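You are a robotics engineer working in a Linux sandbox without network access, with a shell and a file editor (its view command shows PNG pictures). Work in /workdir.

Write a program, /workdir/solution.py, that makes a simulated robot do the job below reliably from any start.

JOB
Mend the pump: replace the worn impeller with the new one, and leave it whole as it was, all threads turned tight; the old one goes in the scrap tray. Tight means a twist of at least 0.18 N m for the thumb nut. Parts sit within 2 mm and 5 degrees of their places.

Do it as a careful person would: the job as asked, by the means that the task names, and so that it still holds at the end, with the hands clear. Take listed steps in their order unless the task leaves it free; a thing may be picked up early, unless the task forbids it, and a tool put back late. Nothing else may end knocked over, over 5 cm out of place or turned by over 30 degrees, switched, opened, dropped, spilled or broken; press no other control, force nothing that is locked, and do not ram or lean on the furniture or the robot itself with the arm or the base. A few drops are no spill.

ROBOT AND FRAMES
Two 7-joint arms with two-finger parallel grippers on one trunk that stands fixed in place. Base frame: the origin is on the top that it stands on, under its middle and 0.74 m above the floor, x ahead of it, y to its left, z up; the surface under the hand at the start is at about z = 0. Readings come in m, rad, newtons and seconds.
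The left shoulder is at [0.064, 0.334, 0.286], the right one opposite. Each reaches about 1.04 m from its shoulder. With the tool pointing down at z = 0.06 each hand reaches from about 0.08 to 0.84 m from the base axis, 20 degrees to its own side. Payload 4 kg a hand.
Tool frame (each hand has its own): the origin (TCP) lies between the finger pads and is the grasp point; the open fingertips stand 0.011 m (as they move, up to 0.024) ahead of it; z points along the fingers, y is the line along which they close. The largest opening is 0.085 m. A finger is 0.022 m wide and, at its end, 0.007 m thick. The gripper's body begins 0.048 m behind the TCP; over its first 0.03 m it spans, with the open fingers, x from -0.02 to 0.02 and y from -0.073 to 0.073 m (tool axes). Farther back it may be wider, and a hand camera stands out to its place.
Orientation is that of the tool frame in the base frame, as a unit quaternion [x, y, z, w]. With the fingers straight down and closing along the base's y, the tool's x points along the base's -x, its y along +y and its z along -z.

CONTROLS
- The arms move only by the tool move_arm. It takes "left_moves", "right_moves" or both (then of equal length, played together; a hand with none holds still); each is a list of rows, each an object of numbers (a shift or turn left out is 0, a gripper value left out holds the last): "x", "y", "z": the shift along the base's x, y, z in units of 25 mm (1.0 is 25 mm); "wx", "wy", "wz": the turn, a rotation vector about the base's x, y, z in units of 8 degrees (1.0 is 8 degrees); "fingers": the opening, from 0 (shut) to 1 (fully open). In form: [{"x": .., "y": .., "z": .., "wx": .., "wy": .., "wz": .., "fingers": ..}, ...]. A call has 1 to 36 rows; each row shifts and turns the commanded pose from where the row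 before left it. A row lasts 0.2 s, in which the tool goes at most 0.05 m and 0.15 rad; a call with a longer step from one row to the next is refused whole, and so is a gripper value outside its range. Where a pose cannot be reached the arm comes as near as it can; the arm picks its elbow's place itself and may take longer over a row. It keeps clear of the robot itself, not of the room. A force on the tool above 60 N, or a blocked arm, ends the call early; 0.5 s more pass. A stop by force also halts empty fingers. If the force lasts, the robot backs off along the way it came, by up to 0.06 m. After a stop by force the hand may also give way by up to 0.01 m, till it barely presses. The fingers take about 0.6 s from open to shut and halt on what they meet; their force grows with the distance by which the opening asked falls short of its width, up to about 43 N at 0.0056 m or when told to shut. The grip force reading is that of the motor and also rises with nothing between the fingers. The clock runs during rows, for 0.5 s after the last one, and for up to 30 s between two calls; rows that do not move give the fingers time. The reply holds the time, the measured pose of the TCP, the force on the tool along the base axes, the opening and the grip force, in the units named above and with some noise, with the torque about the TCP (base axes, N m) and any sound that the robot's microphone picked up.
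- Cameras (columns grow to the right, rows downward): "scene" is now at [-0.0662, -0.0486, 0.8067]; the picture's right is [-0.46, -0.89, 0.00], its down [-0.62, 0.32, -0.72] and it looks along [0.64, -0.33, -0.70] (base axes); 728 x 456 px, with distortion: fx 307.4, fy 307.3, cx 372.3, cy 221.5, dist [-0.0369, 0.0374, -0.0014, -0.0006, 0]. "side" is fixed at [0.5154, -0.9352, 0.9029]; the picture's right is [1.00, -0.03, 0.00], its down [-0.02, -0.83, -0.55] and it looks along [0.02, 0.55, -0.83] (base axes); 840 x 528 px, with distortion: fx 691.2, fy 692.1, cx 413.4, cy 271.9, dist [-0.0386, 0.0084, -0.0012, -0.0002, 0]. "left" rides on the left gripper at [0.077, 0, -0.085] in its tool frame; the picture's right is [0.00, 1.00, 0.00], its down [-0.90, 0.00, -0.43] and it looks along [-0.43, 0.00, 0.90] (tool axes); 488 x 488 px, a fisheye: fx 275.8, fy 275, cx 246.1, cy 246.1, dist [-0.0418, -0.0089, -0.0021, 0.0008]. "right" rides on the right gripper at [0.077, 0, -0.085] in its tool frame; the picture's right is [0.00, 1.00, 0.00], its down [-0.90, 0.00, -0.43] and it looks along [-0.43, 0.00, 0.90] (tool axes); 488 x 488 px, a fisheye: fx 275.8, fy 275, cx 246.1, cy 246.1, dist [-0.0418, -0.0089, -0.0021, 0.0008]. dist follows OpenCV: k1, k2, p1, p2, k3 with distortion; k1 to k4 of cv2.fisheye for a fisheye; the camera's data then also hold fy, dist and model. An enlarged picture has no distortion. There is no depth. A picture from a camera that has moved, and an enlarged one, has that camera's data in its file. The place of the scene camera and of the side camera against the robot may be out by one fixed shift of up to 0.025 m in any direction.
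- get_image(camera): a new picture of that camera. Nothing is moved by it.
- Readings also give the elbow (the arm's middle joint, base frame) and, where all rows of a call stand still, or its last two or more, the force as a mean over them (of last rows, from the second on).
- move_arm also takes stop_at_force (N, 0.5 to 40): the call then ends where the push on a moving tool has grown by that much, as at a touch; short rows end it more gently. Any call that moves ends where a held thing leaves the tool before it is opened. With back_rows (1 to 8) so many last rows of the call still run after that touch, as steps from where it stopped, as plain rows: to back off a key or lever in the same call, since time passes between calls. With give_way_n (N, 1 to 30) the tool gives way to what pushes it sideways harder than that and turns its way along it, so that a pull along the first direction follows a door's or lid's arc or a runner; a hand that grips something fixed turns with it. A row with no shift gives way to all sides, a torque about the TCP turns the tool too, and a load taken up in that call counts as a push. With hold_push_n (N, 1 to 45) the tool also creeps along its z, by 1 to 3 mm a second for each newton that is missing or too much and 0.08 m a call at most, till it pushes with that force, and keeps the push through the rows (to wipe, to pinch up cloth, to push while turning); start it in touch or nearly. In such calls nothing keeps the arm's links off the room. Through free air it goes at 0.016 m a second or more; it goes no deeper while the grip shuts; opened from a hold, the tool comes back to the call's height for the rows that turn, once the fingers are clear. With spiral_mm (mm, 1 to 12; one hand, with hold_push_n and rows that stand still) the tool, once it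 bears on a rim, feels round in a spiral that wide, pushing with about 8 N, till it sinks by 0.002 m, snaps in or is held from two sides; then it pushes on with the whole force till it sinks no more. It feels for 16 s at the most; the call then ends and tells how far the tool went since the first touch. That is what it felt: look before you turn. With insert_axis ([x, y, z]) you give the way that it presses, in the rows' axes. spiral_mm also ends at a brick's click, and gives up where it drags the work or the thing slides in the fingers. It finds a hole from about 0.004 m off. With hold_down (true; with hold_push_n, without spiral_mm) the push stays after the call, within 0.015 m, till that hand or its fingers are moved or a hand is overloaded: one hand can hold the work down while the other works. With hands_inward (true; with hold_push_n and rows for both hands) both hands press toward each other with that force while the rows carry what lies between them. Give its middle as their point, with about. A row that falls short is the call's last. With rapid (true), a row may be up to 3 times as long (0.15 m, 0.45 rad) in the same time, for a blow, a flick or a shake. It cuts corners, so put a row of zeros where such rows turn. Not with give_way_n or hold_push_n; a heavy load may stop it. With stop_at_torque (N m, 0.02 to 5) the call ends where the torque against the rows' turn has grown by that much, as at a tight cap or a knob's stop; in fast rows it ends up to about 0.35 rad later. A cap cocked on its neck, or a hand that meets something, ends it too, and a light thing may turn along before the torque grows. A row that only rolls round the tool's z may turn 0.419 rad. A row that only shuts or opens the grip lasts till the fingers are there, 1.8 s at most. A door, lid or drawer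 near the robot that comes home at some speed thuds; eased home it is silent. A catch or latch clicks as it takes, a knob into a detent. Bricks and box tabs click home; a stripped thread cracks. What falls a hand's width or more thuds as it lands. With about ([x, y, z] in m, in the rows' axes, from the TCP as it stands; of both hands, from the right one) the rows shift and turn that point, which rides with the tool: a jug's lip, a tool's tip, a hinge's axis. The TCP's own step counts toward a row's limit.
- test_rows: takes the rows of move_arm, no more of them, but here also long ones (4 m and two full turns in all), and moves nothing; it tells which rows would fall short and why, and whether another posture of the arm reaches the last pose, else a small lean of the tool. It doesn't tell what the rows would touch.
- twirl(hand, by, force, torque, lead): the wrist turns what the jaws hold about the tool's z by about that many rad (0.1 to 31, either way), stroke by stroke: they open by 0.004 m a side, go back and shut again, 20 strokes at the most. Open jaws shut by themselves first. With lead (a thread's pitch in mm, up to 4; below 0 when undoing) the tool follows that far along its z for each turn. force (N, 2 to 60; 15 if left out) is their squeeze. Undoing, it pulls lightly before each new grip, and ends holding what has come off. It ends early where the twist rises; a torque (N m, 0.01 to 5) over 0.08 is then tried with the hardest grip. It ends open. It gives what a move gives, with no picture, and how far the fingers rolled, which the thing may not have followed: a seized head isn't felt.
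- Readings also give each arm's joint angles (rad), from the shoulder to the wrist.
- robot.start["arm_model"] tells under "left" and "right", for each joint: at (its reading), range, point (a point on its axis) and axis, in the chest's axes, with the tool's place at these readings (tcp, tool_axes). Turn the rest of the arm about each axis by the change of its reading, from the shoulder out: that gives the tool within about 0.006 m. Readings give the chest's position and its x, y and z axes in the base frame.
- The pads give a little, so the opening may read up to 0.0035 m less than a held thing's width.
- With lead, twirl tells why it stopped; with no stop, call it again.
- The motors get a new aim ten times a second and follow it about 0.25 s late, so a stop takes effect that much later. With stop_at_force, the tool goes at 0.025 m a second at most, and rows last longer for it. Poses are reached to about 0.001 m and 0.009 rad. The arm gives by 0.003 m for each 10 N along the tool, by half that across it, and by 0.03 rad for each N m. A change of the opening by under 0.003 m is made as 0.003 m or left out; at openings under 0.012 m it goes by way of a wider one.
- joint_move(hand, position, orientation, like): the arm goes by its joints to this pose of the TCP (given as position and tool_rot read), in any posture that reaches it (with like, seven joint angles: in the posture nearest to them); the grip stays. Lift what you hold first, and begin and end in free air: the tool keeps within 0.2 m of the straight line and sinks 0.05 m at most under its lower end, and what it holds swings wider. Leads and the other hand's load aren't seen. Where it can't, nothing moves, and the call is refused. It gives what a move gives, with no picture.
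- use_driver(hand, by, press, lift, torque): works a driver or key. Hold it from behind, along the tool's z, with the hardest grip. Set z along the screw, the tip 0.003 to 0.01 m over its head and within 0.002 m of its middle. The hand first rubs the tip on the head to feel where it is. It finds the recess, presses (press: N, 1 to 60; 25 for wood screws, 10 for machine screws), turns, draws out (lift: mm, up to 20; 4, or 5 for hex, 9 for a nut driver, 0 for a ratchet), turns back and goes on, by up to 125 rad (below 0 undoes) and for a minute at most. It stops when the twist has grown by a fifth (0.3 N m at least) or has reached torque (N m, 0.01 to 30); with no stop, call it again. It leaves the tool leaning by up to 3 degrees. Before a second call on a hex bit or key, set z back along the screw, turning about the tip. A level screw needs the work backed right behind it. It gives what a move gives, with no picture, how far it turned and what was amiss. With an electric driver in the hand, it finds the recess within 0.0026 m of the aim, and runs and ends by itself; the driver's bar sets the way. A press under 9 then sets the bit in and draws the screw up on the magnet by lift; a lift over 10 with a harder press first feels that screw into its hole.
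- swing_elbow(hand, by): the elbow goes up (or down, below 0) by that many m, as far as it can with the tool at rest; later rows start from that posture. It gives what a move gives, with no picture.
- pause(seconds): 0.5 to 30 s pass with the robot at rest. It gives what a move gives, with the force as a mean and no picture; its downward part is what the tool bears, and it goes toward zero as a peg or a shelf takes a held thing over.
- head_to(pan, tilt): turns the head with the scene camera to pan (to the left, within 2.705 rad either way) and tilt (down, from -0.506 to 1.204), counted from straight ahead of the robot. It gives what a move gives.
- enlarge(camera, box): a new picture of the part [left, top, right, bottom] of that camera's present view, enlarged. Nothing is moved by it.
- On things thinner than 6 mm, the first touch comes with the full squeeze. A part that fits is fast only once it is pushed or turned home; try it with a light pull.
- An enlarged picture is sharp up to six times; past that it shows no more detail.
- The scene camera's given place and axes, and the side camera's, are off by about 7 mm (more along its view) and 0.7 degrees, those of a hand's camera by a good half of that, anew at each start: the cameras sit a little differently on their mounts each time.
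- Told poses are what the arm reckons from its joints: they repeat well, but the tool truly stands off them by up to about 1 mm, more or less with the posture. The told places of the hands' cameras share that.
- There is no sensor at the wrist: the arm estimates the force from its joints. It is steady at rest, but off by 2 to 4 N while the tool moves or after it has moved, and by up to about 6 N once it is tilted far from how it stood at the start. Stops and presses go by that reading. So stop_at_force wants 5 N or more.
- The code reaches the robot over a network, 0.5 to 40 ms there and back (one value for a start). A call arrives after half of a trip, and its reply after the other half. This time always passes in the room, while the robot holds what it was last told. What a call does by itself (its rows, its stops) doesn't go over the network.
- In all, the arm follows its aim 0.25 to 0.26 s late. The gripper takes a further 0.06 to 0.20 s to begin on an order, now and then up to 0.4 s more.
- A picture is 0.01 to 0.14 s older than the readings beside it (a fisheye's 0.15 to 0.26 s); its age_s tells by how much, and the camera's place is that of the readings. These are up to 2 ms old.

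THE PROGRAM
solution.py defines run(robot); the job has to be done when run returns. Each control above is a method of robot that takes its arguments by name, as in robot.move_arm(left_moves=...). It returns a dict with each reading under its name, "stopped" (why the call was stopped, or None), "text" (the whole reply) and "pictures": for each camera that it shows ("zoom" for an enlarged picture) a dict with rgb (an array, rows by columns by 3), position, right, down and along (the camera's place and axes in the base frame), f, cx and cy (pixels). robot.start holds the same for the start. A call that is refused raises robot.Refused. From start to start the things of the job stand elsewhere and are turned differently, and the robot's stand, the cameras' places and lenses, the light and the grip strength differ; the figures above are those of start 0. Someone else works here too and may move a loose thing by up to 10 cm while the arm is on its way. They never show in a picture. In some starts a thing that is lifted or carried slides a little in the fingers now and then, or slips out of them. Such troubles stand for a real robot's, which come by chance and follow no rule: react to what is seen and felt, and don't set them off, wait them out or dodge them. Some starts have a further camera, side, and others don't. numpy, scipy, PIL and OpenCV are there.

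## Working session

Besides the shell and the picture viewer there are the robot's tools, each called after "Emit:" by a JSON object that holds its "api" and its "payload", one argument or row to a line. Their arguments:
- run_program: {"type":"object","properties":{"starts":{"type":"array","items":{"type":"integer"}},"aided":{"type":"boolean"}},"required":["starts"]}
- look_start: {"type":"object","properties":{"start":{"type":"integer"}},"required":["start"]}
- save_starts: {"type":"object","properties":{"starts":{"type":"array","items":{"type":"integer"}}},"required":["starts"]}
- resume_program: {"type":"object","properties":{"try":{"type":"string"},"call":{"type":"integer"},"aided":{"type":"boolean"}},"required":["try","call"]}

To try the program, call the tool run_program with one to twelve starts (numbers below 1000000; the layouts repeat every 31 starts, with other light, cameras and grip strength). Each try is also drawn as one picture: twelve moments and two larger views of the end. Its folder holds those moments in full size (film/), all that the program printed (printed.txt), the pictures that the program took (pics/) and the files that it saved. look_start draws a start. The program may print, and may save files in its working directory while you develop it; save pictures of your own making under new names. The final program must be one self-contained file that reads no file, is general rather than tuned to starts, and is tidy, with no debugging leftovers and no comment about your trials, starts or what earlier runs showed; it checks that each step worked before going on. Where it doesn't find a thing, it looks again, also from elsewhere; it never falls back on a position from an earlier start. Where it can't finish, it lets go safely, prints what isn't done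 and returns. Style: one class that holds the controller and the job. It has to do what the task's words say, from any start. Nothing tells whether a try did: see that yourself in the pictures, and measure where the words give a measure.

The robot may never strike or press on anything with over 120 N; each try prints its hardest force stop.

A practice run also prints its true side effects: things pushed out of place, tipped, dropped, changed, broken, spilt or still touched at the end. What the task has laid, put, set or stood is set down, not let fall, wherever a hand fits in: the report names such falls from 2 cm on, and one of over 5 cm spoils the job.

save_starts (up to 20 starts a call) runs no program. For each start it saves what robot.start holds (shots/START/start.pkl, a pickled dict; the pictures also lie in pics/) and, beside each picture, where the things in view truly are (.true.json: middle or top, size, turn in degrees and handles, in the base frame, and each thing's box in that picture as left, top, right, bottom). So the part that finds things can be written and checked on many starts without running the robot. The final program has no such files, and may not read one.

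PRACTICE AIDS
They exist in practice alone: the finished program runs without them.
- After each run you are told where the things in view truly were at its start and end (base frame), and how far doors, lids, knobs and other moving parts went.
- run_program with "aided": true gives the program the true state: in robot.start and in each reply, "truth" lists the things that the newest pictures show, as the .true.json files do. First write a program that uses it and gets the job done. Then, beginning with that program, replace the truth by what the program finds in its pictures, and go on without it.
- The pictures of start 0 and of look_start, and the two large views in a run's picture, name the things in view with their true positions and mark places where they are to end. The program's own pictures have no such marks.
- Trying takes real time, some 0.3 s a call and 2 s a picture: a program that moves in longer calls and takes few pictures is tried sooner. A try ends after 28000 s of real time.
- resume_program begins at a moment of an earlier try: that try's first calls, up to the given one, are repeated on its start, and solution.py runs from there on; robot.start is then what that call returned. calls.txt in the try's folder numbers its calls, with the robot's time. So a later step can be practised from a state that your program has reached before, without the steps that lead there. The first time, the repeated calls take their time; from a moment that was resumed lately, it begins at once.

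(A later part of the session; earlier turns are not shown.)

```bash
cd /workdir; cat src/a_geom.py
```

```text
from functools import lru_cache
from itertools import product

import cv2
import numpy as np
from scipy.spatial import ConvexHull
from scipy.spatial.transform import Rotation

MM = 0.001
CELL = 4 * MM
UP = np.array([0.0, 0.0, 1.0])
DOWN = np.diag([-1.0, 1.0, -1.0])


# ---------------------------------------------------------------- frames

def turn(vector):
    """The rotation matrix of a rotation vector."""
    return Rotation.from_rotvec(np.asarray(vector, float)).as_matrix()


def turn_of(matrix):
    """The rotation vector of a rotation matrix."""
    return Rotation.from_matrix(matrix).as_rotvec()


def frame(place=(0, 0, 0), axes=np.eye(3)):
    pose = np.eye(4)
    pose[:3, :3], pose[:3, 3] = axes, place
    return pose


def level(place, yaw=0.0):
    return frame(place, turn(UP * yaw))


def apply(pose, points):
    return np.asarray(points, float) @ pose[:3, :3].T + pose[:3, 3]


def inverse(pose):
    return frame(-pose[:3, :3].T @ pose[:3, 3], pose[:3, :3].T)


def shifted(pose, by):
    return frame(pose[:3, 3] + by, pose[:3, :3])


def yaw_of(pose):
    return np.arctan2(pose[1, 0] - pose[0, 1], pose[0, 0] + pose[1, 1])


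def pointing_down(place, yaw, lean=0.0):
    """A tool pose; a positive lean raises the camera's side."""
    return frame(place, turn(UP * yaw) @ DOWN @ turn([0, lean, 0]))


def swing(start, end):
    """The shortest rotation that takes one direction to another."""
    axis = np.cross(start, end)
    return turn(unit(axis) * np.arctan2(norm(axis), start @ end))


def tilt_of(pose):
    return np.arccos(np.clip(pose[2, 2], -1, 1))


def wrap(angle):
    return (angle + np.pi) % (2 * np.pi) - np.pi


def unit(vectors):
    return vectors / (np.linalg.norm(vectors, axis=-1, keepdims=True) + 1e-12)


def norm(vector):
    return float(np.linalg.norm(vector))


# ---------------------------------------------------------------- solids

def solid(points, colour, marks=True):
    """A convex solid from corner points in mm; `marks` tells whether its edges are fit to measure by."""
    points = np.asarray(points, float) * MM
    hull = ConvexHull(points)
    planes = hull.equations
    face, corner = np.indices(hull.neighbors.shape).reshape(2, -1)
    other = hull.neighbors.ravel()
    real = (face < other) & ((planes[face, :3] * planes[other, :3]).sum(1) < 0.99999)
    face, corner, other = face[real], corner[real], other[real]
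    middle = (points.min(0) + points.max(0)) / 2
    return dict(points=points, colour=colour, marks=marks, middle=middle,
                radius=np.linalg.norm(points - middle, axis=1).max(),
                planes=np.unique(planes.round(7), axis=0),
                ends=np.c_[hull.simplices[face, (corner + 1) % 3], hull.simplices[face, (corner + 2) % 3]],
                sides=np.stack([planes[face, :3], planes[other, :3]], 1))


def block(x, y, z):
    return np.array([(i, j, k) for i in x for j in y for k in z], float)


def drum(*rings, at=(0, 0), sides=40):
    """Corner points of a round body given as (radius, height) rings."""
    angle = np.arange(sides) * 2 * np.pi / sides
    grow = 2 / (1 + np.cos(np.pi / sides))
    return np.vstack([np.c_[at[0] + r * grow * np.cos(angle), at[1] + r * grow * np.sin(angle), np.full(sides, z)]
                      for r, z in rings])


def spun(points, degrees):
    return points @ turn(UP * np.radians(degrees)).T


def cast(origin, rays, bodies):
    """For each ray the distance, colour, normal and body index of the first of (solids, pose) that it meets."""
    depth = np.full(len(rays), np.inf)
    colour, normal = np.zeros((2, len(rays), 3))
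    owner = np.full(len(rays), -1)
    for index, (solids, pose) in enumerate(bodies):
        start, ways = apply(inverse(pose), origin), rays @ pose[:3, :3]
        for part in solids:
            to = part["middle"] - start
            near = np.flatnonzero(to @ to - (ways @ to) ** 2 < part["radius"] ** 2)
            if not len(near):
                continue
            rate = ways[near] @ part["planes"][:, :3].T
            reach = -(part["planes"][:, :3] @ start + part["planes"][:, 3]) / np.where(rate == 0, 1e-12, rate)
            entries = np.where(rate < 0, reach, -np.inf)
            entry = entries.max(1)
            hit = (entry > 0) & (entry < np.where(rate >= 0, reach, np.inf).min(1)) & (entry < depth[near])
            near = near[hit]
            depth[near], colour[near], owner[near] = entry[hit], part["colour"], index
            normal[near] = part["planes"][entries[hit].argmax(1), :3] @ pose[:3, :3].T
    return depth, colour, normal, owner


def distance(points, bodies):
    """For each point a lower bound of its distance from the bodies (below 0 inside)."""
    gap = np.full(len(points), np.inf)
    for solids, pose in bodies:
        local = apply(inverse(pose), points)
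        for part in solids:
            gap = np.minimum(gap, (local @ part["planes"][:, :3].T + part["planes"][:, 3]).max(1))
    return gap


def joined(bodies):
    """The solids of several (solids, pose) as one body."""
    return [solid(apply(pose, part["points"]) / MM, part["colour"], part["marks"])
            for solids, pose in bodies for part in solids]


def corners(solids):
    return np.vstack([part["points"] for part in solids])


def skin(solids):
    """Points along all edges of a body."""
    return np.vstack([np.linspace(*part["points"][part["ends"].T], 4).reshape(-1, 3) for part in solids])


# ---------------------------------------------------------------- pictures

def picture(data, mount=np.eye(4), own=(), light=1.0):
    """A camera's picture, evened out for the light, with its corrected pose and the robot's own bodies in view."""
    axes = Rotation.from_matrix(np.array([data["right"], data["down"], data["along"]], float).T).as_matrix()
    told = frame(data["position"], axes)
    return dict(rgb=(data["rgb"] / light).astype(np.float32), told=told, pose=told @ mount, own=list(own),
                focal=np.array([data["f"], data.get("fy", data["f"])]), centre=np.array([data["cx"], data["cy"]]),
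                dist=np.array(data.get("dist", np.zeros(5)), float), fisheye=data.get("model") == "fisheye")


def project(pic, points):
    local = apply(inverse(pic["pose"]), np.reshape(points, (-1, 3)))
    k = pic["dist"]
    if pic["fisheye"]:
        radius = np.hypot(local[:, 0], local[:, 1]) + 1e-12
        angle = np.arctan2(radius, local[:, 2])
        bent = angle * np.polyval([*k[3::-1], 1], np.minimum(angle, 1.5) ** 2)
        flat = local[:, :2] * (bent / radius)[:, None]
    else:
        flat = np.clip(local[:, :2] / np.maximum(local[:, 2:], 1e-6), -9, 9)
        x, y = flat.T
        rr = x * x + y * y
        flat = (flat * np.polyval([k[4], k[1], k[0], 1], np.minimum(rr, 3))[:, None]
                + np.c_[2 * k[2] * x * y + k[3] * (rr + 2 * x * x), 2 * k[3] * x * y + k[2] * (rr + 2 * y * y)])
    return flat * pic["focal"] + pic["centre"]


def rays_of(pic, pixels):
    flat = (np.reshape(pixels, (-1, 2)) - pic["centre"]) / pic["focal"]
    if pic["fisheye"]:
        bent = np.linalg.norm(flat, axis=1) + 1e-12
        angle = bent
        for _ in range(8):
            angle = bent / np.polyval([*pic["dist"][3::-1], 1], np.minimum(angle, 1.5) ** 2)
        local = np.c_[flat * (np.sin(angle) / bent)[:, None], np.cos(angle)]
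    else:
        flat = cv2.undistortPoints(flat[:, None], np.eye(3), pic["dist"])[:, 0]
        local = unit(np.c_[flat, np.ones(len(flat))])
    return local @ pic["pose"][:3, :3].T


def inside(pic, pixels, margin=2):
    height, width = pic["rgb"].shape[:2]
    within = ((pixels >= margin) & (pixels <= [width - 1 - margin, height - 1 - margin])).all(-1)
    if pic["fisheye"]:
        within &= np.linalg.norm(pixels - pic["centre"], axis=-1) < 0.56 * width - margin
    return within


def sample(image, pixels):
    pixels = np.asarray(pixels, np.float32)
    return cv2.remap(image, pixels[..., 0], pixels[..., 1], cv2.INTER_LINEAR, borderMode=cv2.BORDER_REPLICATE)


def pixel_size(pic, point):
    return norm(point - pic["pose"][:3, 3]) / pic["focal"][0]


# ---------------------------------------------------------------- fitting a model's edges to pictures

def outline(pic, solids, pose, others, ground):
    """Points on the edges that a body shows in a picture, with their normals and the colour step across them."""
    eye = pic["pose"][:3, 3]
    local_eye = apply(inverse(pose), eye)
    size = pixel_size(pic, apply(pose, solids[0]["middle"]))
    points, ways = [], []
    for part in solids:
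        if not part["marks"]:
            continue
        a, b = part["points"][part["ends"].T]
        facing = (part["sides"] * (local_eye - a)[:, None]).sum(2) > 0
        crease = (part["sides"][:, 0] * part["sides"][:, 1]).sum(1) < 0.8
        shown = np.flatnonzero((facing[:, 0] != facing[:, 1]) | (facing.all(1) & crease))
        counts = np.ceil(np.linalg.norm(b - a, axis=1)[shown] / (5 * size)).astype(int)
        edge = np.repeat(shown, counts)
        share = (np.arange(len(edge)) - np.repeat(np.cumsum(counts) - counts, counts) + 0.5) / np.repeat(counts, counts)
        points.append(a[edge] + share[:, None] * (b - a)[edge])
        ways.append(unit(b - a)[edge])
    points, ways = apply(pose, np.vstack(points)), np.vstack(ways) @ pose[:3, :3].T
    pixels = project(pic, points)
    along = project(pic, points + ways * size) - pixels
    keep = inside(pic, pixels, 4) & (np.linalg.norm(along, axis=1) > 0.15)
    bodies = [(solids, pose), *others, *pic["own"]]
    depth = cast(eye, unit(points - eye), bodies)[0]
    keep &= depth > np.linalg.norm(points - eye, axis=1) - 0.25 * MM
    points, pixels, across = points[keep], pixels[keep], unit(along[keep]) @ [[0, 1], [-1, 0]]
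    if not len(points):
        return points, pixels, across, np.zeros((0, 3))
    near, far = (cast(eye, rays_of(pic, pixels + side * across), bodies) for side in (-1.2, 1.2))
    for hit in (near, far):
        hit[1][hit[3] < 0] = ground
    step = np.log(far[1] + 15) - np.log(near[1] + 15)
    jump = np.abs(np.minimum(near[0], 9) - np.minimum(far[0], 9)) > 4 * MM + 6 * size
    keep = (np.linalg.norm(step, axis=1) > 0.1) | ((near[2] * far[2]).sum(1) < 0.8) | jump
    return points[keep], pixels[keep], across[keep], step[keep]


def edge_offsets(pic, pixels, across, step, reach):
    """How far along its normal each outline point has to go to the best edge within `reach` px, and its weight."""
    span = np.arange(-int(reach) - 2, int(reach) + 3)
    line = pixels[:, None] + span[None, :, None] * across[:, None]
    along = across @ [[0, 1], [-1, 0]]
    profile = sum(sample(pic["rgb"], line + side * along[:, None]) for side in (-2, -1, 0, 1, 2)) / 5
    slope = profile[:, 2:] - profile[:, :-2]
    strength = np.linalg.norm(slope, axis=2)
    contrast = strength / np.sqrt(profile[:, 1:-1].mean(2) + 12)
    expected = np.linalg.norm(step, axis=1) > 0.25
    agree = (unit(slope) * unit(step)[:, None]).sum(2)
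    merit = np.sqrt(contrast) * np.where(expected[:, None], np.clip(0.75 + agree, 0.3, 1), 1)
    merit *= np.exp(-0.7 * (span[1:-1] / reach) ** 2)
    peak = (strength[:, 1:-1] >= strength[:, :-2]) & (strength[:, 1:-1] > strength[:, 2:])
    best = np.where(peak, merit[:, 1:-1], 0).argmax(1) + 1
    rows = np.arange(len(best))
    low, mid, high = (strength[rows, best + i] for i in (-1, 0, 1))
    offset = span[1:-1][best] + np.clip(0.5 * (low - high) / (low - 2 * mid + high - 1e-6), -0.5, 0.5)
    weight = np.clip((contrast[rows, best] - 0.5) / 2.5, 0, 1) * peak.any(1) * np.where(expected, 1, 0.5)
    return offset, weight, expected


def fit(solids, pose, pics, sigma, ground, others=(), reach=4 * MM, axes=np.eye(3), mount=None):
    """Fits a body's pose to its edges in the pictures.

    sigma: how far the pose may be off, along and about `axes`. With `mount`, the camera's mount is
    fitted as well, in place. Returns the pose and the share of the outline that lies on an edge.
    """
    prior, moved = pose, np.zeros(12)
    spread = np.r_[sigma, [4 * MM] * 3, [0.008] * 3] if mount is not None else np.r_[sigma, [1e-9] * 6]
    share = 0.0
    for shrink in (1, 1, 0.6, 0.4, 0.25, 0.15, 0.1, 0):
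        rows, gaps, weights, widths, sure = [], [], [], [], []
        for pic in pics:
            points, pixels, across, step = outline(pic, solids, pose, others, ground)
            if len(points) < 8:
                continue
            size = pixel_size(pic, points.mean(0))
            width = max(3.0, reach * shrink / size)
            offset, weight, expected = edge_offsets(pic, pixels, across, step, width)
            pull = np.stack([((project(pic, points + d) - pixels) * across).sum(1) for d in np.eye(3) * 1e-5], 1) / 1e-5
            seen, local_pull = apply(inverse(pic["pose"]), points), pull @ pic["pose"][:3, :3]
            rows.append(np.c_[pull @ axes, np.cross(points - pose[:3, 3], pull) @ axes,
                              -local_pull, -np.cross(seen, local_pull)])
            gaps.append(offset)
            weights.append(weight)
            widths.append(np.full(len(offset), width))
            sure.append((np.abs(offset) < max(1.2, 0.45 * MM / size))[expected] * (weight[expected] > 0.15))
        if not rows:
            return prior, 0.0
        rows, gaps, weights, widths, sure = (np.concatenate(x) for x in (rows, gaps, weights, widths, sure))
        share = sure.sum() / max(len(sure), 25)
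        change = np.zeros(12)
        for soft in (1.0, 0.6, 0.4, 0.3, 0.25):
            trust = weights / (1 + ((gaps - rows @ change) / (soft * widths)) ** 2) ** 2 / (0.5 * widths) ** 2
            scaled = rows * spread
            change = spread * np.linalg.solve(scaled.T @ (scaled * trust[:, None]) + np.eye(12),
                                              scaled.T @ (gaps * trust) - moved / spread)
        moved += change
        pose = frame(pose[:3, 3] + axes @ change[:3], turn(axes @ change[3:6]) @ pose[:3, :3])
        if mount is not None:
            mount[:] = mount @ frame(change[6:9], turn(change[9:]))
            for pic in pics:
                pic["pose"] = pic["told"] @ mount
    return pose, share


# ---------------------------------------------------------------- searching a picture for a model

def tones(rgb):
    """Brightness and two hue values, on a scale on which a change of the light is a small shift."""
    values = np.log(rgb + 15) @ [[0.2, 1, -0.5], [0.2, 0, 1], [0.2, -1, -0.5]]
    return cv2.GaussianBlur(values.astype(np.float32), (0, 0), 0.7)


def grid(middle, cell, count):
    """A level square of (2 * count + 1)^2 points; the first index runs along x."""
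    x, y = np.mgrid[-count:count + 1, -count:count + 1] * cell
    return middle + np.dstack([x, y, 0 * x])


def colours_at(pic, points, others):
    """The picture's colours at a grid of points, and where these are in view and not hidden by known bodies."""
    eye, flat = pic["pose"][:3, 3], points.reshape(-1, 3)
    pixels = project(pic, flat)
    shown = inside(pic, pixels) & (cast(eye, unit(flat - eye), [*others, *pic["own"]])[3] < 0)
    return sample(pic["rgb"], pixels.reshape(*points.shape[:2], 2)), shown.reshape(points.shape[:2])


def heights_of(bodies, points):
    """The height of the bodies' upper surface at a grid of points; nan beside them."""
    eye = points.mean((0, 1)) + 50 * UP
    rays = unit(points.reshape(-1, 3) - eye)
    depth = cast(eye, rays, bodies)[0]
    return np.where(np.isfinite(depth), eye[2] + rays[:, 2] * depth, np.nan).reshape(points.shape[:2])


def gaps_to(taken):
    """For each cell of a map, its distance from the nearest taken cell."""
    return cv2.distanceTransform((~taken).astype(np.uint8), cv2.DIST_L2, 5) * CELL


def light_on(pic, solids, pose):
    """How much brighter than its model a body shows in a picture, for red, green and blue."""
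    eye, points = pic["pose"][:3, 3], grid(pose[:3, 3], 0.004, 40)
    seen, shown = colours_at(pic, points, [])
    _, colour, normal, _ = cast(eye, unit(points[shown] - eye), [(solids, pose)])
    lit = (normal[:, 2] > 0.7) & (colour.mean(1) > 100)
    return np.median(seen[shown][lit] / colour[lit], 0)


def search(solids, rests, pic, middle, radius, ground, others=()):
    """Slides renderings of a body in its resting poses over a picture; returns (score, pose), best first."""
    eye, points = pic["pose"][:3, 3], np.vstack([apply(rest, corners(solids)) for rest in rests])
    extent = np.linalg.norm(points[:, :2], axis=1).max()
    cell, stride = extent / 13, max(0.05, 0.4 * extent)
    half, slide = 20, int(stride / cell) + 1
    backdrop, found = (120, 120, 120) if ground is None else ground, []
    for spot in grid(np.r_[middle[:2], 0], 2 * stride, int(radius / stride / 2 + 0.5)).reshape(-1, 3):
        centre = spot + UP * (points[:, 2].min() + points[:, 2].max()) / 2
        if norm((spot - middle)[:2]) > radius + stride:
            continue
        patch, shown = colours_at(pic, grid(centre, cell, half + slide), others)
        if shown[half:-half, half:-half].mean() < 0.05:
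            continue
        patch[~shown] = backdrop
        patch, rays = tones(patch), unit(grid(centre, cell, half).reshape(-1, 3) - eye)
        for rest in rests:
            _, colour, normal, owner = cast(eye, rays, [(solids, shifted(rest, spot))])
            colour *= 0.75 + 0.25 * normal[:, 2:]
            mask = (owner == 0).reshape(2 * half + 1, -1).astype(np.float32)
            colour[owner < 0] = backdrop
            if ground is not None:
                mask = cv2.dilate(mask, cv2.getStructuringElement(cv2.MORPH_ELLIPSE, (9, 9)))
            model = tones(colour.reshape(*mask.shape, 3))
            brighter = cv2.matchTemplate(patch[..., 0].copy(), mask, cv2.TM_CCORR) - (model[..., 0] * mask).sum()
            error = cv2.matchTemplate(patch, model, cv2.TM_SQDIFF, mask=mask) - 0.9 * brighter ** 2 / mask.sum()
            score = 1 - error / (model[mask > 0].var(0).sum() * mask.sum())
            best = np.unravel_index(score.argmax(), score.shape)
            found.append((float(score[best]), shifted(rest, spot + np.r_[np.array(best) - slide, 0] * cell)))
    return sorted(found, key=lambda hit: -hit[0])


def apart(hits, gap):
    """The best hit of each place."""
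    kept = []
    for score, pose in hits:
        if all(norm((pose - other)[:2, 3]) > gap for _, other in kept):
            kept.append((score, pose))
    return kept
```

```bash
cd /workdir; cat src/b_parts.py; ls runs/017_start2 runs/017_start2/film; cat runs/017_start2/printed.txt | cut -c1-230 | grep -n -A60 "STEP 3"
```

```text
# ---------------------------------------------------------------- the things of the job (mm)
# The pump's frame has its origin on the table under the shaft, x along the board and y along the outlet.

WOOD, BLACK, GREY, RED = (143, 117, 81), (43, 41, 39), (133, 132, 130), (144, 45, 34)
CREAM, BROWN, STEEL, HOLE = (169, 165, 152), (112, 72, 38), (150, 148, 145), (22, 22, 22)
BRASS = (190, 140, 25)
STUDS = ((-50, -14), (50, -14))


def pump_solids():
    parts = [solid(block((-85, 85), (-55, 55), (0, 16)), WOOD),
             solid(block((-21, 21), (-51, -20), (19, 51)), (168, 157, 118)),
             solid(block((-32, 32), (-22, 22), (16, 50)), (60, 57, 54), marks=False),
             solid(drum((34, 66), (34, 72)), BLACK),
             solid(drum((30, 72), (30, 75)), RED),
             solid(drum((26, 74), (26, 75.05)), HOLE),
             solid(drum((25, 74), (25, 79)), BLACK, marks=False),
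             solid(drum((6, 78), (6, 80), sides=20), STEEL),
             solid(drum((2.5, 78), (2.5, 93.2), (1.7, 94), sides=16), STEEL)]
    for x, y in STUDS:
        parts += [solid(block((0.64 * x, 0.98 * x), (-30, 30), (16, 49)), WOOD),
                  solid(block((0, x), (y - 7, y + 7), (66, 72)), BLACK),
                  solid(drum((7.5, 66), (7.5, 75), at=(x, y), sides=20), BLACK),
                  solid(drum((3, 74), (3, 122), (2, 123), at=(x, y), sides=16), STEEL)]
    return parts


def housing_solids():
    parts = [solid(drum((29.1, 0), (29.1, 34)), GREY),
             solid(drum((14, 30), (14, 64)), GREY),
             solid(drum((15, 56), (15, 60)), GREY),
             solid(drum((11.5, 60), (11.5, 64.05)), HOLE),
             solid(drum((26, -0.05), (26, 4)), (95, 95, 95)),
             solid(drum((10.5, 20), (10.5, 61), at=(0, -17), sides=24) @ turn([-np.pi / 2, 0, 0]).T, GREY)]
    for x, y in STUDS:
        parts += [solid(drum((7.5, 0), (7.5, 34), at=(x, y), sides=24), GREY),
                  solid(drum((3.5, -0.05), (3.5, 34.05), at=(x, y), sides=16), HOLE),
                  solid(spun(block((0.5 * x, 0.94 * x), (-1.5, 1.5), (4, 33.9)), -0.3 * x), GREY)]
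    return parts


def nut_solids():
    ridge = np.vstack([spun(block((-r, r), (0,), (3, 14)), angle) for r, angle in ((12.1, -15), (13, 0), (12.1, 15))])
    return ([solid(spun(ridge, angle), BLACK) for angle in range(0, 180, 30)]
            + [solid(drum((8, 0), (8, 3.5), sides=24), BRASS), solid(drum((3.2, -0.05), (3.2, 14.05), sides=12), HOLE)])


def impeller_solids(colour):
    return ([solid(drum((20, 0), (20, 3)), colour), solid(drum((7, 1), (7, 25), sides=24), colour)]
            + [solid(spun(block((-20, 20), (-1.2, 1.2), (1, 14.4)), angle), colour) for angle in (0, 90)])


def tray_solids():
    walls = [block((-56, 56), (41.5, 44.5), (0, 25)), block((56.5, 59.5), (-41, 41), (0, 25))]
    return ([solid(block((-57, 57), (-42, 42), (0, 4)), RED, marks=False)]
            + [solid(spun(wall, angle), RED) for wall in walls for angle in (0, 180)])


def finger_reach(width):
    """How far the fingertips stand ahead of the TCP at this opening."""
    return 0.024 - 0.013 * (width / 0.085) ** 2


def gripper_solids(width):
    """The gripper with its camera and wrist, in the tool frame."""
    half, tip = width / 2 / MM, finger_reach(width) / MM
    pad = block((-11.3, 11.3), (half, half + 7.8), (tip - 38, tip + 0.3))
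    link = np.vstack([block((-8, 8), (half + 5, half + 11), (tip - 12,)),
                      block((-15, 15), (half + 1, half + 30), (tip - 48,)),
                      block((-15, 15), (40, 58 + 0.35 * half), (-80,))])
    knuckle = np.vstack([block((-20, 20), (half + 1, half + 14), (tip - 41,)), block((-20, 20), (5, 20), (-80,))])
    shapes = [spun(shape, angle) for shape in (pad, link, knuckle) for angle in (0, 180)]
    shapes += [np.vstack([block((-20, 20), (-38, 38), (-48,)), drum((40, -110), (48, -300), sides=12)]),
               block((40, 105), (-22, 22), (-125, -89)), block((-65, 85), (-45, 45), (-185, -130))]
    return [solid(shape, BLACK, marks=False) for shape in shapes]


@lru_cache
def underside(width):
    """Points all over the side of the gripper that faces ahead, in the tool frame."""
    points = grid(np.zeros(3), 5 * MM, 22)
    points[..., 2] = heights_of([(gripper_solids(width), np.eye(4))], points)
    return points[np.isfinite(points[..., 2])]


def resting(solids, tilt, side, yaws):
    """The poses of a body that lies on the table, tilted by so many degrees with that side of it on top."""
    up = spun(turn([0, np.radians(tilt), 0]) @ UP, side)
    axes = swing(up, UP) if tilt < 180 else DOWN
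    points = corners(solids) @ axes.T
    middle = axes @ UP * corners(solids)[:, 2].max() / 2
    return [level((0, 0, 0), yaw) @ frame(-np.r_[middle[:2], points[:, 2].min()], axes) for yaw in np.radians(yaws)]


def part(solids, yaws, seat=(0, 0, 0), grip=0, holds=((0, 0, 0),), spins=(0,), tipped=()):
    """What is known of a thing.

    yaws: those to search for; seat: its place on the pump; grip: the TCP's height over its foot;
    holds: its round stretches (from, to, width), the usual one first; spins: turns about its axis that a
    fit starts from; tipped: (tilt, side) of the ways in which it may lie after a fall.
    """
    points = corners(solids)
    return dict(solids=solids, seat=level(np.array(seat) * MM), grip=grip * MM, holds=np.array(holds) * MM,
                width=holds[0][2] * MM, spins=np.radians(spins), upright=resting(solids, 0, 0, yaws),
                tipped=[pose for tilt, side in tipped
                        for pose in resting(solids, tilt, side, range(0, 360, 20) if tilt < 180 else yaws)],
                radius=np.linalg.norm(points[:, :2], axis=1).max(), height=points[:, 2].max())


NUTS = ("first nut", "second nut")
PARTS = {"pump": part(pump_solids(), range(0, 360, 20)),
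         "tray": part(tray_solids(), range(0, 180, 15)),
         "housing": part(housing_solids(), range(0, 360, 15), (0, 0, 75), 60, ((38, 64, 28), (2, 32, 58)),
                         tipped=((128, -39), (128, -141), (90, -33), (90, -147), (90, 90), (117, 90), (145, 30),
                                 (145, 150), (180, 0))),
         **{name: part(impeller_solids(colour), (0,), (0, 0, 80), 39.5, ((15, 25, 14), (0, 3, 40)), (0, 30, 60),
                       tipped=((127, 45), (90, 0), (180, 0)))
            for name, colour in (("worn impeller", BROWN), ("new impeller", CREAM))},
         **{name: part(nut_solids(), (0,), (*stud, 109), 24.8, ((3, 14, 25.5),), (0, 10, 20),
                       tipped=((90, 15), (180, 0)))
            for name, stud in zip(NUTS, STUDS)}}
WHOLE = joined([(PARTS[name]["solids"], PARTS[name]["seat"] @ level((0, 0, 0), np.radians(15) * (name in NUTS)))
                for name in ("pump", "housing", *NUTS)])
PITCH = 1 * MM
THREAD = 6 * MM
TIGHT = 0.30
LEANS = np.radians(np.arange(-36, 55, 9))


def middle_of(name, pose):
    return apply(pose, UP * PARTS[name]["height"] / 2)


def tilt_left(axis):
    """How far from upright a held thing with this axis (in the tool frame) stays at the best lean of the tool."""
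    angle = np.arctan2(axis[0], -axis[2])
    return abs(angle - np.clip(angle, LEANS[0], LEANS[-1]))


def settled(name, pose, floor):
    """The pose in which a thing comes to rest that is let go like this, just above a floor."""
    if tilt_of(pose) < 0.8:
        return frame(np.r_[middle_of(name, pose)[:2], floor], swing(pose[:3, 2], UP) @ pose[:3, :3])
    return shifted(pose, UP * (floor - apply(pose, corners(PARTS[name]["solids"]))[:, 2].min()))
runs/017_start2:
calls.txt
f0034.jpg
f0125.jpg
f0131.jpg
f0138.jpg
f0229.jpg
f0235.jpg
f0241.jpg
f0251.jpg
f0257.jpg
f0263.jpg
f0278.jpg
f0286.jpg
f0291.jpg
f0293.jpg
f0299.jpg
f0306.jpg
f0316.jpg
f0318.jpg
f0335.jpg
f0342.jpg
f0356.jpg
f0362.jpg
f0372.jpg
f0374.jpg
f0382.jpg
f0389.jpg
f0399.jpg
f0401.jpg
f0744.jpg
f0754.jpg
f0756.jpg
film
film.png
map.png
notes.pkl
pics
printed.txt
solution.py
state0.pkl
state1.pkl
state2.pkl
state3.pkl
state4.pkl
state5.pkl
state6.pkl
state7.pkl

runs/017_start2/film:
00_0s.png
01_56s.png
02_89s.png
03_149s.png
04_236s.png
05_328s.png
06_499s.png
07_649s.png
08_800s.png
09_985s.png
10_1151s.png
11_1387s.png
41:=== STEP 3 call 258
42- 376.8 #263 sight worn impeller [[ 0.3 -1.  79.6] tilt 0.3 yaw -0.2] 0.9 [0.9] | [522.8 523.  164.8] yaw -45 F [0.8 0.  0.1] Tz 0.23 w 38.7 j7 -1.332 el [0.36 0.27 0.57] 
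43- 381.3 #267 grip worn impeller | [523.9 522.8 118.9] yaw -45 F [ 2.7  1.9 -0.2] Tz 0.17 w 14.0 j7 -1.278 el [0.38 0.27 0.55] 
44- 382.0 #268 pull | [523.9 522.8 118.9] yaw -45 F [ 3.9  2.4 -3.8] Tz 0.16 w 14.0 j7 -1.278 el [0.38 0.27 0.55] 
45- 382.7 #269 pull | [523.8 522.8 118.9] yaw -45 F [ 4.8  3.1 -7.8] Tz 0.17 w 14.0 j7 -1.278 el [0.38 0.27 0.55] 
46- 383.4 #270 pull | [523.8 522.8 118.9] yaw -45 F [  6.    3.7 -11.6] Tz 0.17 w 14.0 j7 -1.278 el [0.38 0.27 0.55] 
47- 384.1 #271 pull | [523.8 522.8 118.9] yaw -45 F [  7.    4.3 -15.4] Tz 0.18 w 14.0 j7 -1.279 el [0.38 0.27 0.55] 
48- 385.0 #272    . | [523.2 522.2 129.3] yaw -45 F [ 1.1  1.5 -1.1] Tz 0.24 w 14.0 j7 -1.29 el [0.37 0.27 0.56] heard: pop 
49- 385.0 #272 pull | [523.2 522.2 129.3] yaw -45 F [ 1.1  1.5 -1.1] Tz 0.24 w 14.0 j7 -1.29 el [0.37 0.27 0.56] heard: pop 
50- 392.2 #278 sight tray [[187.2   8.   -0. ] tilt 0.0 yaw -12.4] 0.48 [0.48, 0.48] | [628.2 658.1 113.6] yaw -45 F [0.5 0.1 0.5] Tz 0.29 w 14.0 j7 -1.433 el [0.43 0.41 0.46] 
51- 397.4 #282    . | [650.3 661.7 270. ] yaw -45 F [ 0.3  0.4 -2. ] Tz 0.08 w 85.3 j7 -1.518 el [0.4  0.41 0.53] heard: thud 
52- 398.4 #284 find tray 0.61 [[184.6   4.9   0. ] tilt 0.0 yaw -14.7] | [650.3 661.7 270. ] yaw -45 F [ 0.3  0.4 -1.8] Tz 0.08 w 85.3 j7 -1.518 el [0.4  0.41 0.53] 
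53- 400.3 #286 sight tray [[187.    5.5  -0.1] tilt 0.1 yaw -7.9] 0.6 [0.38, 0.38, 0.6, 0.31, 0.23, 0.11] | [650.3 661.7 270. ] yaw -45 F [ 0.4  0.4 -1.9] Tz 0.08 w 85.3 j7 -1.518 el [0.4  0.41 0.53] 
54- 405.4 #291 sight tray [[186.6   5.5   0.4] tilt 0.1 yaw -7.7] 0.82 [0.82, 0.51] | [630.3 652.1 113.7] yaw -45 F [ 1.5 -0.4 -0.5] Tz 0.23 w 85.3 j7 -1.443 el [0.43 0.41 0.46] 
55- 406.6 #293 held worn impeller [-0.44, -0.68, 39.3] -> [-0.44, -0.68, 39.3] [0.06, 0.37] 0.31 | [630.3 652.  113.6] yaw -45 F [ 1.7 -0.5 -0.7] Tz 0.23 w 85.3 j7 -1.443 el [0.43 0.41 0.46] 
56- 412.7 #295 touch -9.99 | [629.7 652.1  33.2] yaw -45 F [-0.3 -0.6 -0.7] Tz 0.38 w 85.3 j7 -1.398 el [0.45 0.41 0.43] 
57- 416.8 #299 sight worn impeller [[167.9  17.3   3.9] tilt 0.0 yaw 56.9] 0.23 [0.23] | [629.9 651.7  94. ] yaw -45 F [ 1.3 -0.5 -1.4] Tz 0.02 w 24.8 j7 -1.429 el [0.44 0.41 0.46] 
58-=== STEP 4 call 300
59- 418.2 #300 grasp new impeller 0 44.787598 | [629.8 651.7  94. ] yaw -45 F [ 1.2 -0.4 -1.4] Tz 0.01 w 24.8 j7 -1.429 el [0.44 0.41 0.46] 
60- 424.7 #306 sight new impeller [[-176.3  -19.8   -0.5] tilt 0.3 yaw 13.3] 0.96 [0.96] | [410.7 384.1  84.6] yaw -45 F [ 0.4  0.1 -1.4] Tz 0.22 w 28.0 j7 -1.271 el [0.29 0.18 0.6 ] 
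61- 429.4 #310 grip new impeller | [411.9 384.5  39.4] yaw -45 F [0.4 0.2 0.4] Tz 0.34 w 13.5 j7 -1.161 el [0.33 0.19 0.58] 
62- 436.7 #316 seat [[ 0.1 -0.5 80. ] tilt 0.0 yaw 0.0] 0.72 | [523.1 521.8 146.2] yaw -45 F [1.3 0.  1.1] Tz 0.21 w 13.5 j7 -1.318 el [0.37 0.27 0.57] 
63- 437.9 #318 held new impeller [0.17, -0.18, 39.93] -> [0.43, -0.6, 39.87] [1.14, 0.15] 0.94 | [523.1 521.8 146.1] yaw -45 F [1.2 0.  1.1] Tz 0.21 w 13.5 j7 -1.318 el [0.37 0.27 0.57] 
64- 441.7 #320    . | [524.8 521.5 121.1] yaw -45 F [ 2.  -0.4  1.3] Tz 0.37 w 13.5 j7 -1.314 el [0.38 0.27 0.55] stopped in row 12 (left hand): the force on the tool changed by as much as was asked; the commanded pose now lies on th
65- 441.7 #320 touch 0.24 | [524.8 521.5 121.1] yaw -45 F [ 2.  -0.4  1.3] Tz 0.37 w 13.5 j7 -1.314 el [0.38 0.27 0.55] stopped in row 12 (left hand): the force on the tool changed by as much as was asked; the commanded pose now lies
66- 442.4 #321 press | [525.1 521.7 120.9] yaw -45 F [ 1.6 -0.7  4.5] Tz 0.38 w 13.5 j7 -1.311 el [0.38 0.27 0.55] 
67- 443.1 #322 press | [525.1 522.  120.8] yaw -45 F [ 0.3 -1.1  8.4] Tz 0.39 w 13.5 j7 -1.311 el [0.38 0.27 0.55] 
68- 443.9 #323 press | [525.3 522.1 120.6] yaw -45 F [ 0.3 -0.9 11.8] Tz 0.38 w 13.5 j7 -1.309 el [0.38 0.27 0.55] 
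69- 444.6 #324 press | [525.3 522.1 120.6] yaw -45 F [-0.7 -1.7 15.8] Tz 0.38 w 13.5 j7 -1.309 el [0.38 0.27 0.55] 
70- 445.3 #325 press | [525.3 522.2 120.5] yaw -45 F [-1.7 -2.3 19.4] Tz 0.38 w 13.5 j7 -1.309 el [0.38 0.27 0.55] 
71- 446.0 #326 press | [525.3 522.2 120.5] yaw -45 F [-2.8 -3.  23.3] Tz 0.38 w 13.5 j7 -1.309 el [0.38 0.27 0.55] 
72- 446.7 #327 press | [525.3 522.2 120.4] yaw -45 F [-3.8 -3.8 26.9] Tz 0.38 w 13.5 j7 -1.309 el [0.38 0.27 0.56] 
73- 447.4 #328 press | [525.3 522.2 120.4] yaw -45 F [-4.4 -4.2 29. ] Tz 0.38 w 13.5 j7 -1.309 el [0.38 0.27 0.56] 
74- 448.1 #329 press | [525.  522.4 120.1] yaw -45 F [-5.6 -4.8 32.6] Tz 0.39 w 13.5 j7 -1.309 el [0.38 0.27 0.55] 
75- 448.8 #330    . | [524.6 522.1 118.9] yaw -45 F [-6.4 -5.4 34.9] Tz 0.37 w 13.5 j7 -1.307 el [0.38 0.27 0.55] heard: snap 
76- 448.8 #330 press | [524.6 522.1 118.9] yaw -45 F [-6.4 -5.4 34.9] Tz 0.37 w 13.5 j7 -1.307 el [0.38 0.27 0.55] heard: snap 
77- 449.5 #331 eased | [524.6 522.1 118.9] yaw -45 F [ 0.8 -1.3  4.6] Tz 0.4 w 13.5 j7 -1.311 el [0.38 0.27 0.55] 
78- 453.1 #335 sight new impeller [[ 0.2 -0.8 79.7] tilt 0.2 yaw 12.9] 1.0 [1.0] | [524.6 521.4 161.6] yaw -46 F [ 1.3  0.6 -1. ] Tz 0.19 w 25.5 j7 -1.354 el [0.36 0.27 0.57] 
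79-=== STEP 5 call 336
80- 454.6 #336 grasp housing 0 75.90079 | [524.6 521.4 161.7] yaw -46 F [ 1.3  0.6 -1.1] Tz 0.19 w 25.5 j7 -1.354 el [0.36 0.27 0.57] 
81- 460.7 #342 sight housing [[-240.1 -111.9   -0. ] tilt 0.4 yaw 4.7] 0.96 [0.96] | [430.5 274.6 104.4] yaw -40 F [0.6 0.3 0.7] Tz 0.1 w 42.5 j7 -1.707 el [0.24 0.11 0.6 ] 
82- 466.0 #346 grip housing | [431.1 274.3  60. ] yaw -40 F [-0.2 -0.2  0.5] Tz 0.25 w 28.0 j7 -1.62 el [0.27 0.1  0.57] 
83- 468.3 #348    . | [431.  274.  161.9] yaw -41 F [ 1.  -0.9 -0.9] Tz 0.05 w 0.0 j7 -1.819 el [0.2  0.12 0.62] stopped in row 5 (left hand): the held thing left the tool; the commanded pose is now the measured one
84- 468.3 #348 SLIP housing [[-240.4 -112.2  101.9] tilt 0.2 yaw 4.6] | [431.  274.  161.9] yaw -41 F [ 1.  -0.9 -0.9] Tz 0.05 w 0.0 j7 -1.819 el [0.2  0.12 0.62] stopped in row 5 (left hand): the held thing left the tool; the comman
85- 473.5 #354 find housing 0.38 [[-244.  -130.5    0. ] tilt 0.0 yaw 15.3] | [430.8 273.9 270. ] yaw -45 F [ 0.5  0.3 -0.8] Tz 0.11 w 85.3 j7 -1.929 el [0.15 0.15 0.66] 
86- 489.4 #356 sight housing [[-244.  -134.6   -0.1] tilt 0.1 yaw 20.9] 0.74 [0.74, 0.74] | [430.8 273.9 270. ] yaw -45 F [ 0.4  0.1 -0.9] Tz 0.09 w 85.3 j7 -1.929 el [0.15 0.15 0.66] 
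87- 489.4 #356 grasp housing 0 59.96279 | [430.8 273.9 270. ] yaw -45 F [ 0.4  0.1 -0.9] Tz 0.09 w 85.3 j7 -1.929 el [0.15 0.15 0.66] 
88- 495.3 #362 sight housing [[-243.6 -134.     0. ] tilt 0.2 yaw 21.0] 0.93 [0.93] | [443.9 255.4 104.3] yaw -24 F [ 0.5 -0.4  0.1] Tz 0.13 w 42.5 j7 -2.005 el [0.24 0.08 0.58] 
89- 500.2 #366 grip housing | [444.3 256.1  59.6] yaw -24 F [ 0.8 -0.5 -1.1] Tz 0.23 w 28.0 j7 -1.991 el [0.26 0.1  0.57] 
90- 508.0 #372 seat [[ 0.1 -0.9 75. ] tilt 0.0 yaw 0.0] 0.71 | [522.2 523.2 194.1] yaw -45 F [ 0.5  0.1 -0.8] Tz 0.36 w 28.0 j7 -1.442 el [0.34 0.29 0.6 ] 
91- 509.2 #374 held housing [-0.18, -0.1, 59.59] -> [-0.17, -0.41, 59.45] [-0.44, 0.01] 0.79 | [522.2 523.2 194.1] yaw -45 F [ 0.5  0.1 -0.7] Tz 0.36 w 28.0 j7 -1.442 el [0.34 0.29 0.6 ] 
92- 516.2 #376    . | [522.8 523.  134.6] yaw -45 F [ 1.6 -0.7  2.6] Tz 0.26 w 28.0 j7 -1.365 el [0.36 0.29 0.58] stopped in row 28 (left hand): the force on the tool changed by as much as was asked; the commanded pose now lies on th
93- 516.2 #376 touch 0.1 | [522.8 523.  134.6] yaw -45 F [ 1.6 -0.7  2.6] Tz 0.26 w 28.0 j7 -1.365 el [0.36 0.29 0.58] stopped in row 28 (left hand): the force on the tool changed by as much as was asked; the commanded pose now lies 
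94- 516.9 #377 pressed | [523.  523.  134.5] yaw -45 F [-0.5 -2.4 12.8] Tz 0.28 w 28.0 j7 -1.365 el [0.36 0.29 0.58] 
95- 520.7 #382 housing [[-0.4  0.4 75.3] tilt 0.7 yaw 0.0] 0.85 | [522.5 523.3 178.3] yaw -45 F [ 0.4  0.4 -1.6] Tz -0.04 w 38.7 j7 -1.41 el [0.34 0.29 0.6 ] 
96-=== STEP 6 call 383
97- 521.8 #383 grasp first nut 0 57.550392 | [522.5 523.3 178.4] yaw -45 F [ 0.3  0.6 -1.7] Tz -0.03 w 38.7 j7 -1.41 el [0.34 0.29 0.6 ] 
98- 527.5 #389 sight first nut [[-128.6 -119.3    0.6] tilt 0.0 yaw 20.1] 0.99 [0.99] | [515.1 347.5  70.4] yaw -46 F [ 0.3  0.3 -0.4] Tz 0.2 w 38.7 j7 -1.595 el [0.33 0.18 0.57] 
99- 531.9 #393 grip first nut | [516.6 347.1  25.6] yaw -45 F [-0.3  0.5  0.3] Tz 0.15 w 25.5 j7 -1.536 el [0.36 0.18 0.55] 
100- 538.7 #399 seat [[-50.  -14.7 109. ] tilt 0.0 yaw -0.0] 0.79 | [498.4 477.5 159.6] yaw -45 F [ 0.4 -0.5  0.1] Tz 0.11 w 25.5 j7 -1.45 el [0.32 0.26 0.61] 
101- 540.0 #401 held first nut [0.7, -0.57, 24.96] -> [-0.47, -0.52, 25.15] [0.44, 0.03] 1.0 | [498.4 477.6 159.6] yaw -45 F [ 0.5 -0.6  0.1] Tz 0.11 w 25.5 j7 -1.45 el [0.32 0.26 0.61] 
```

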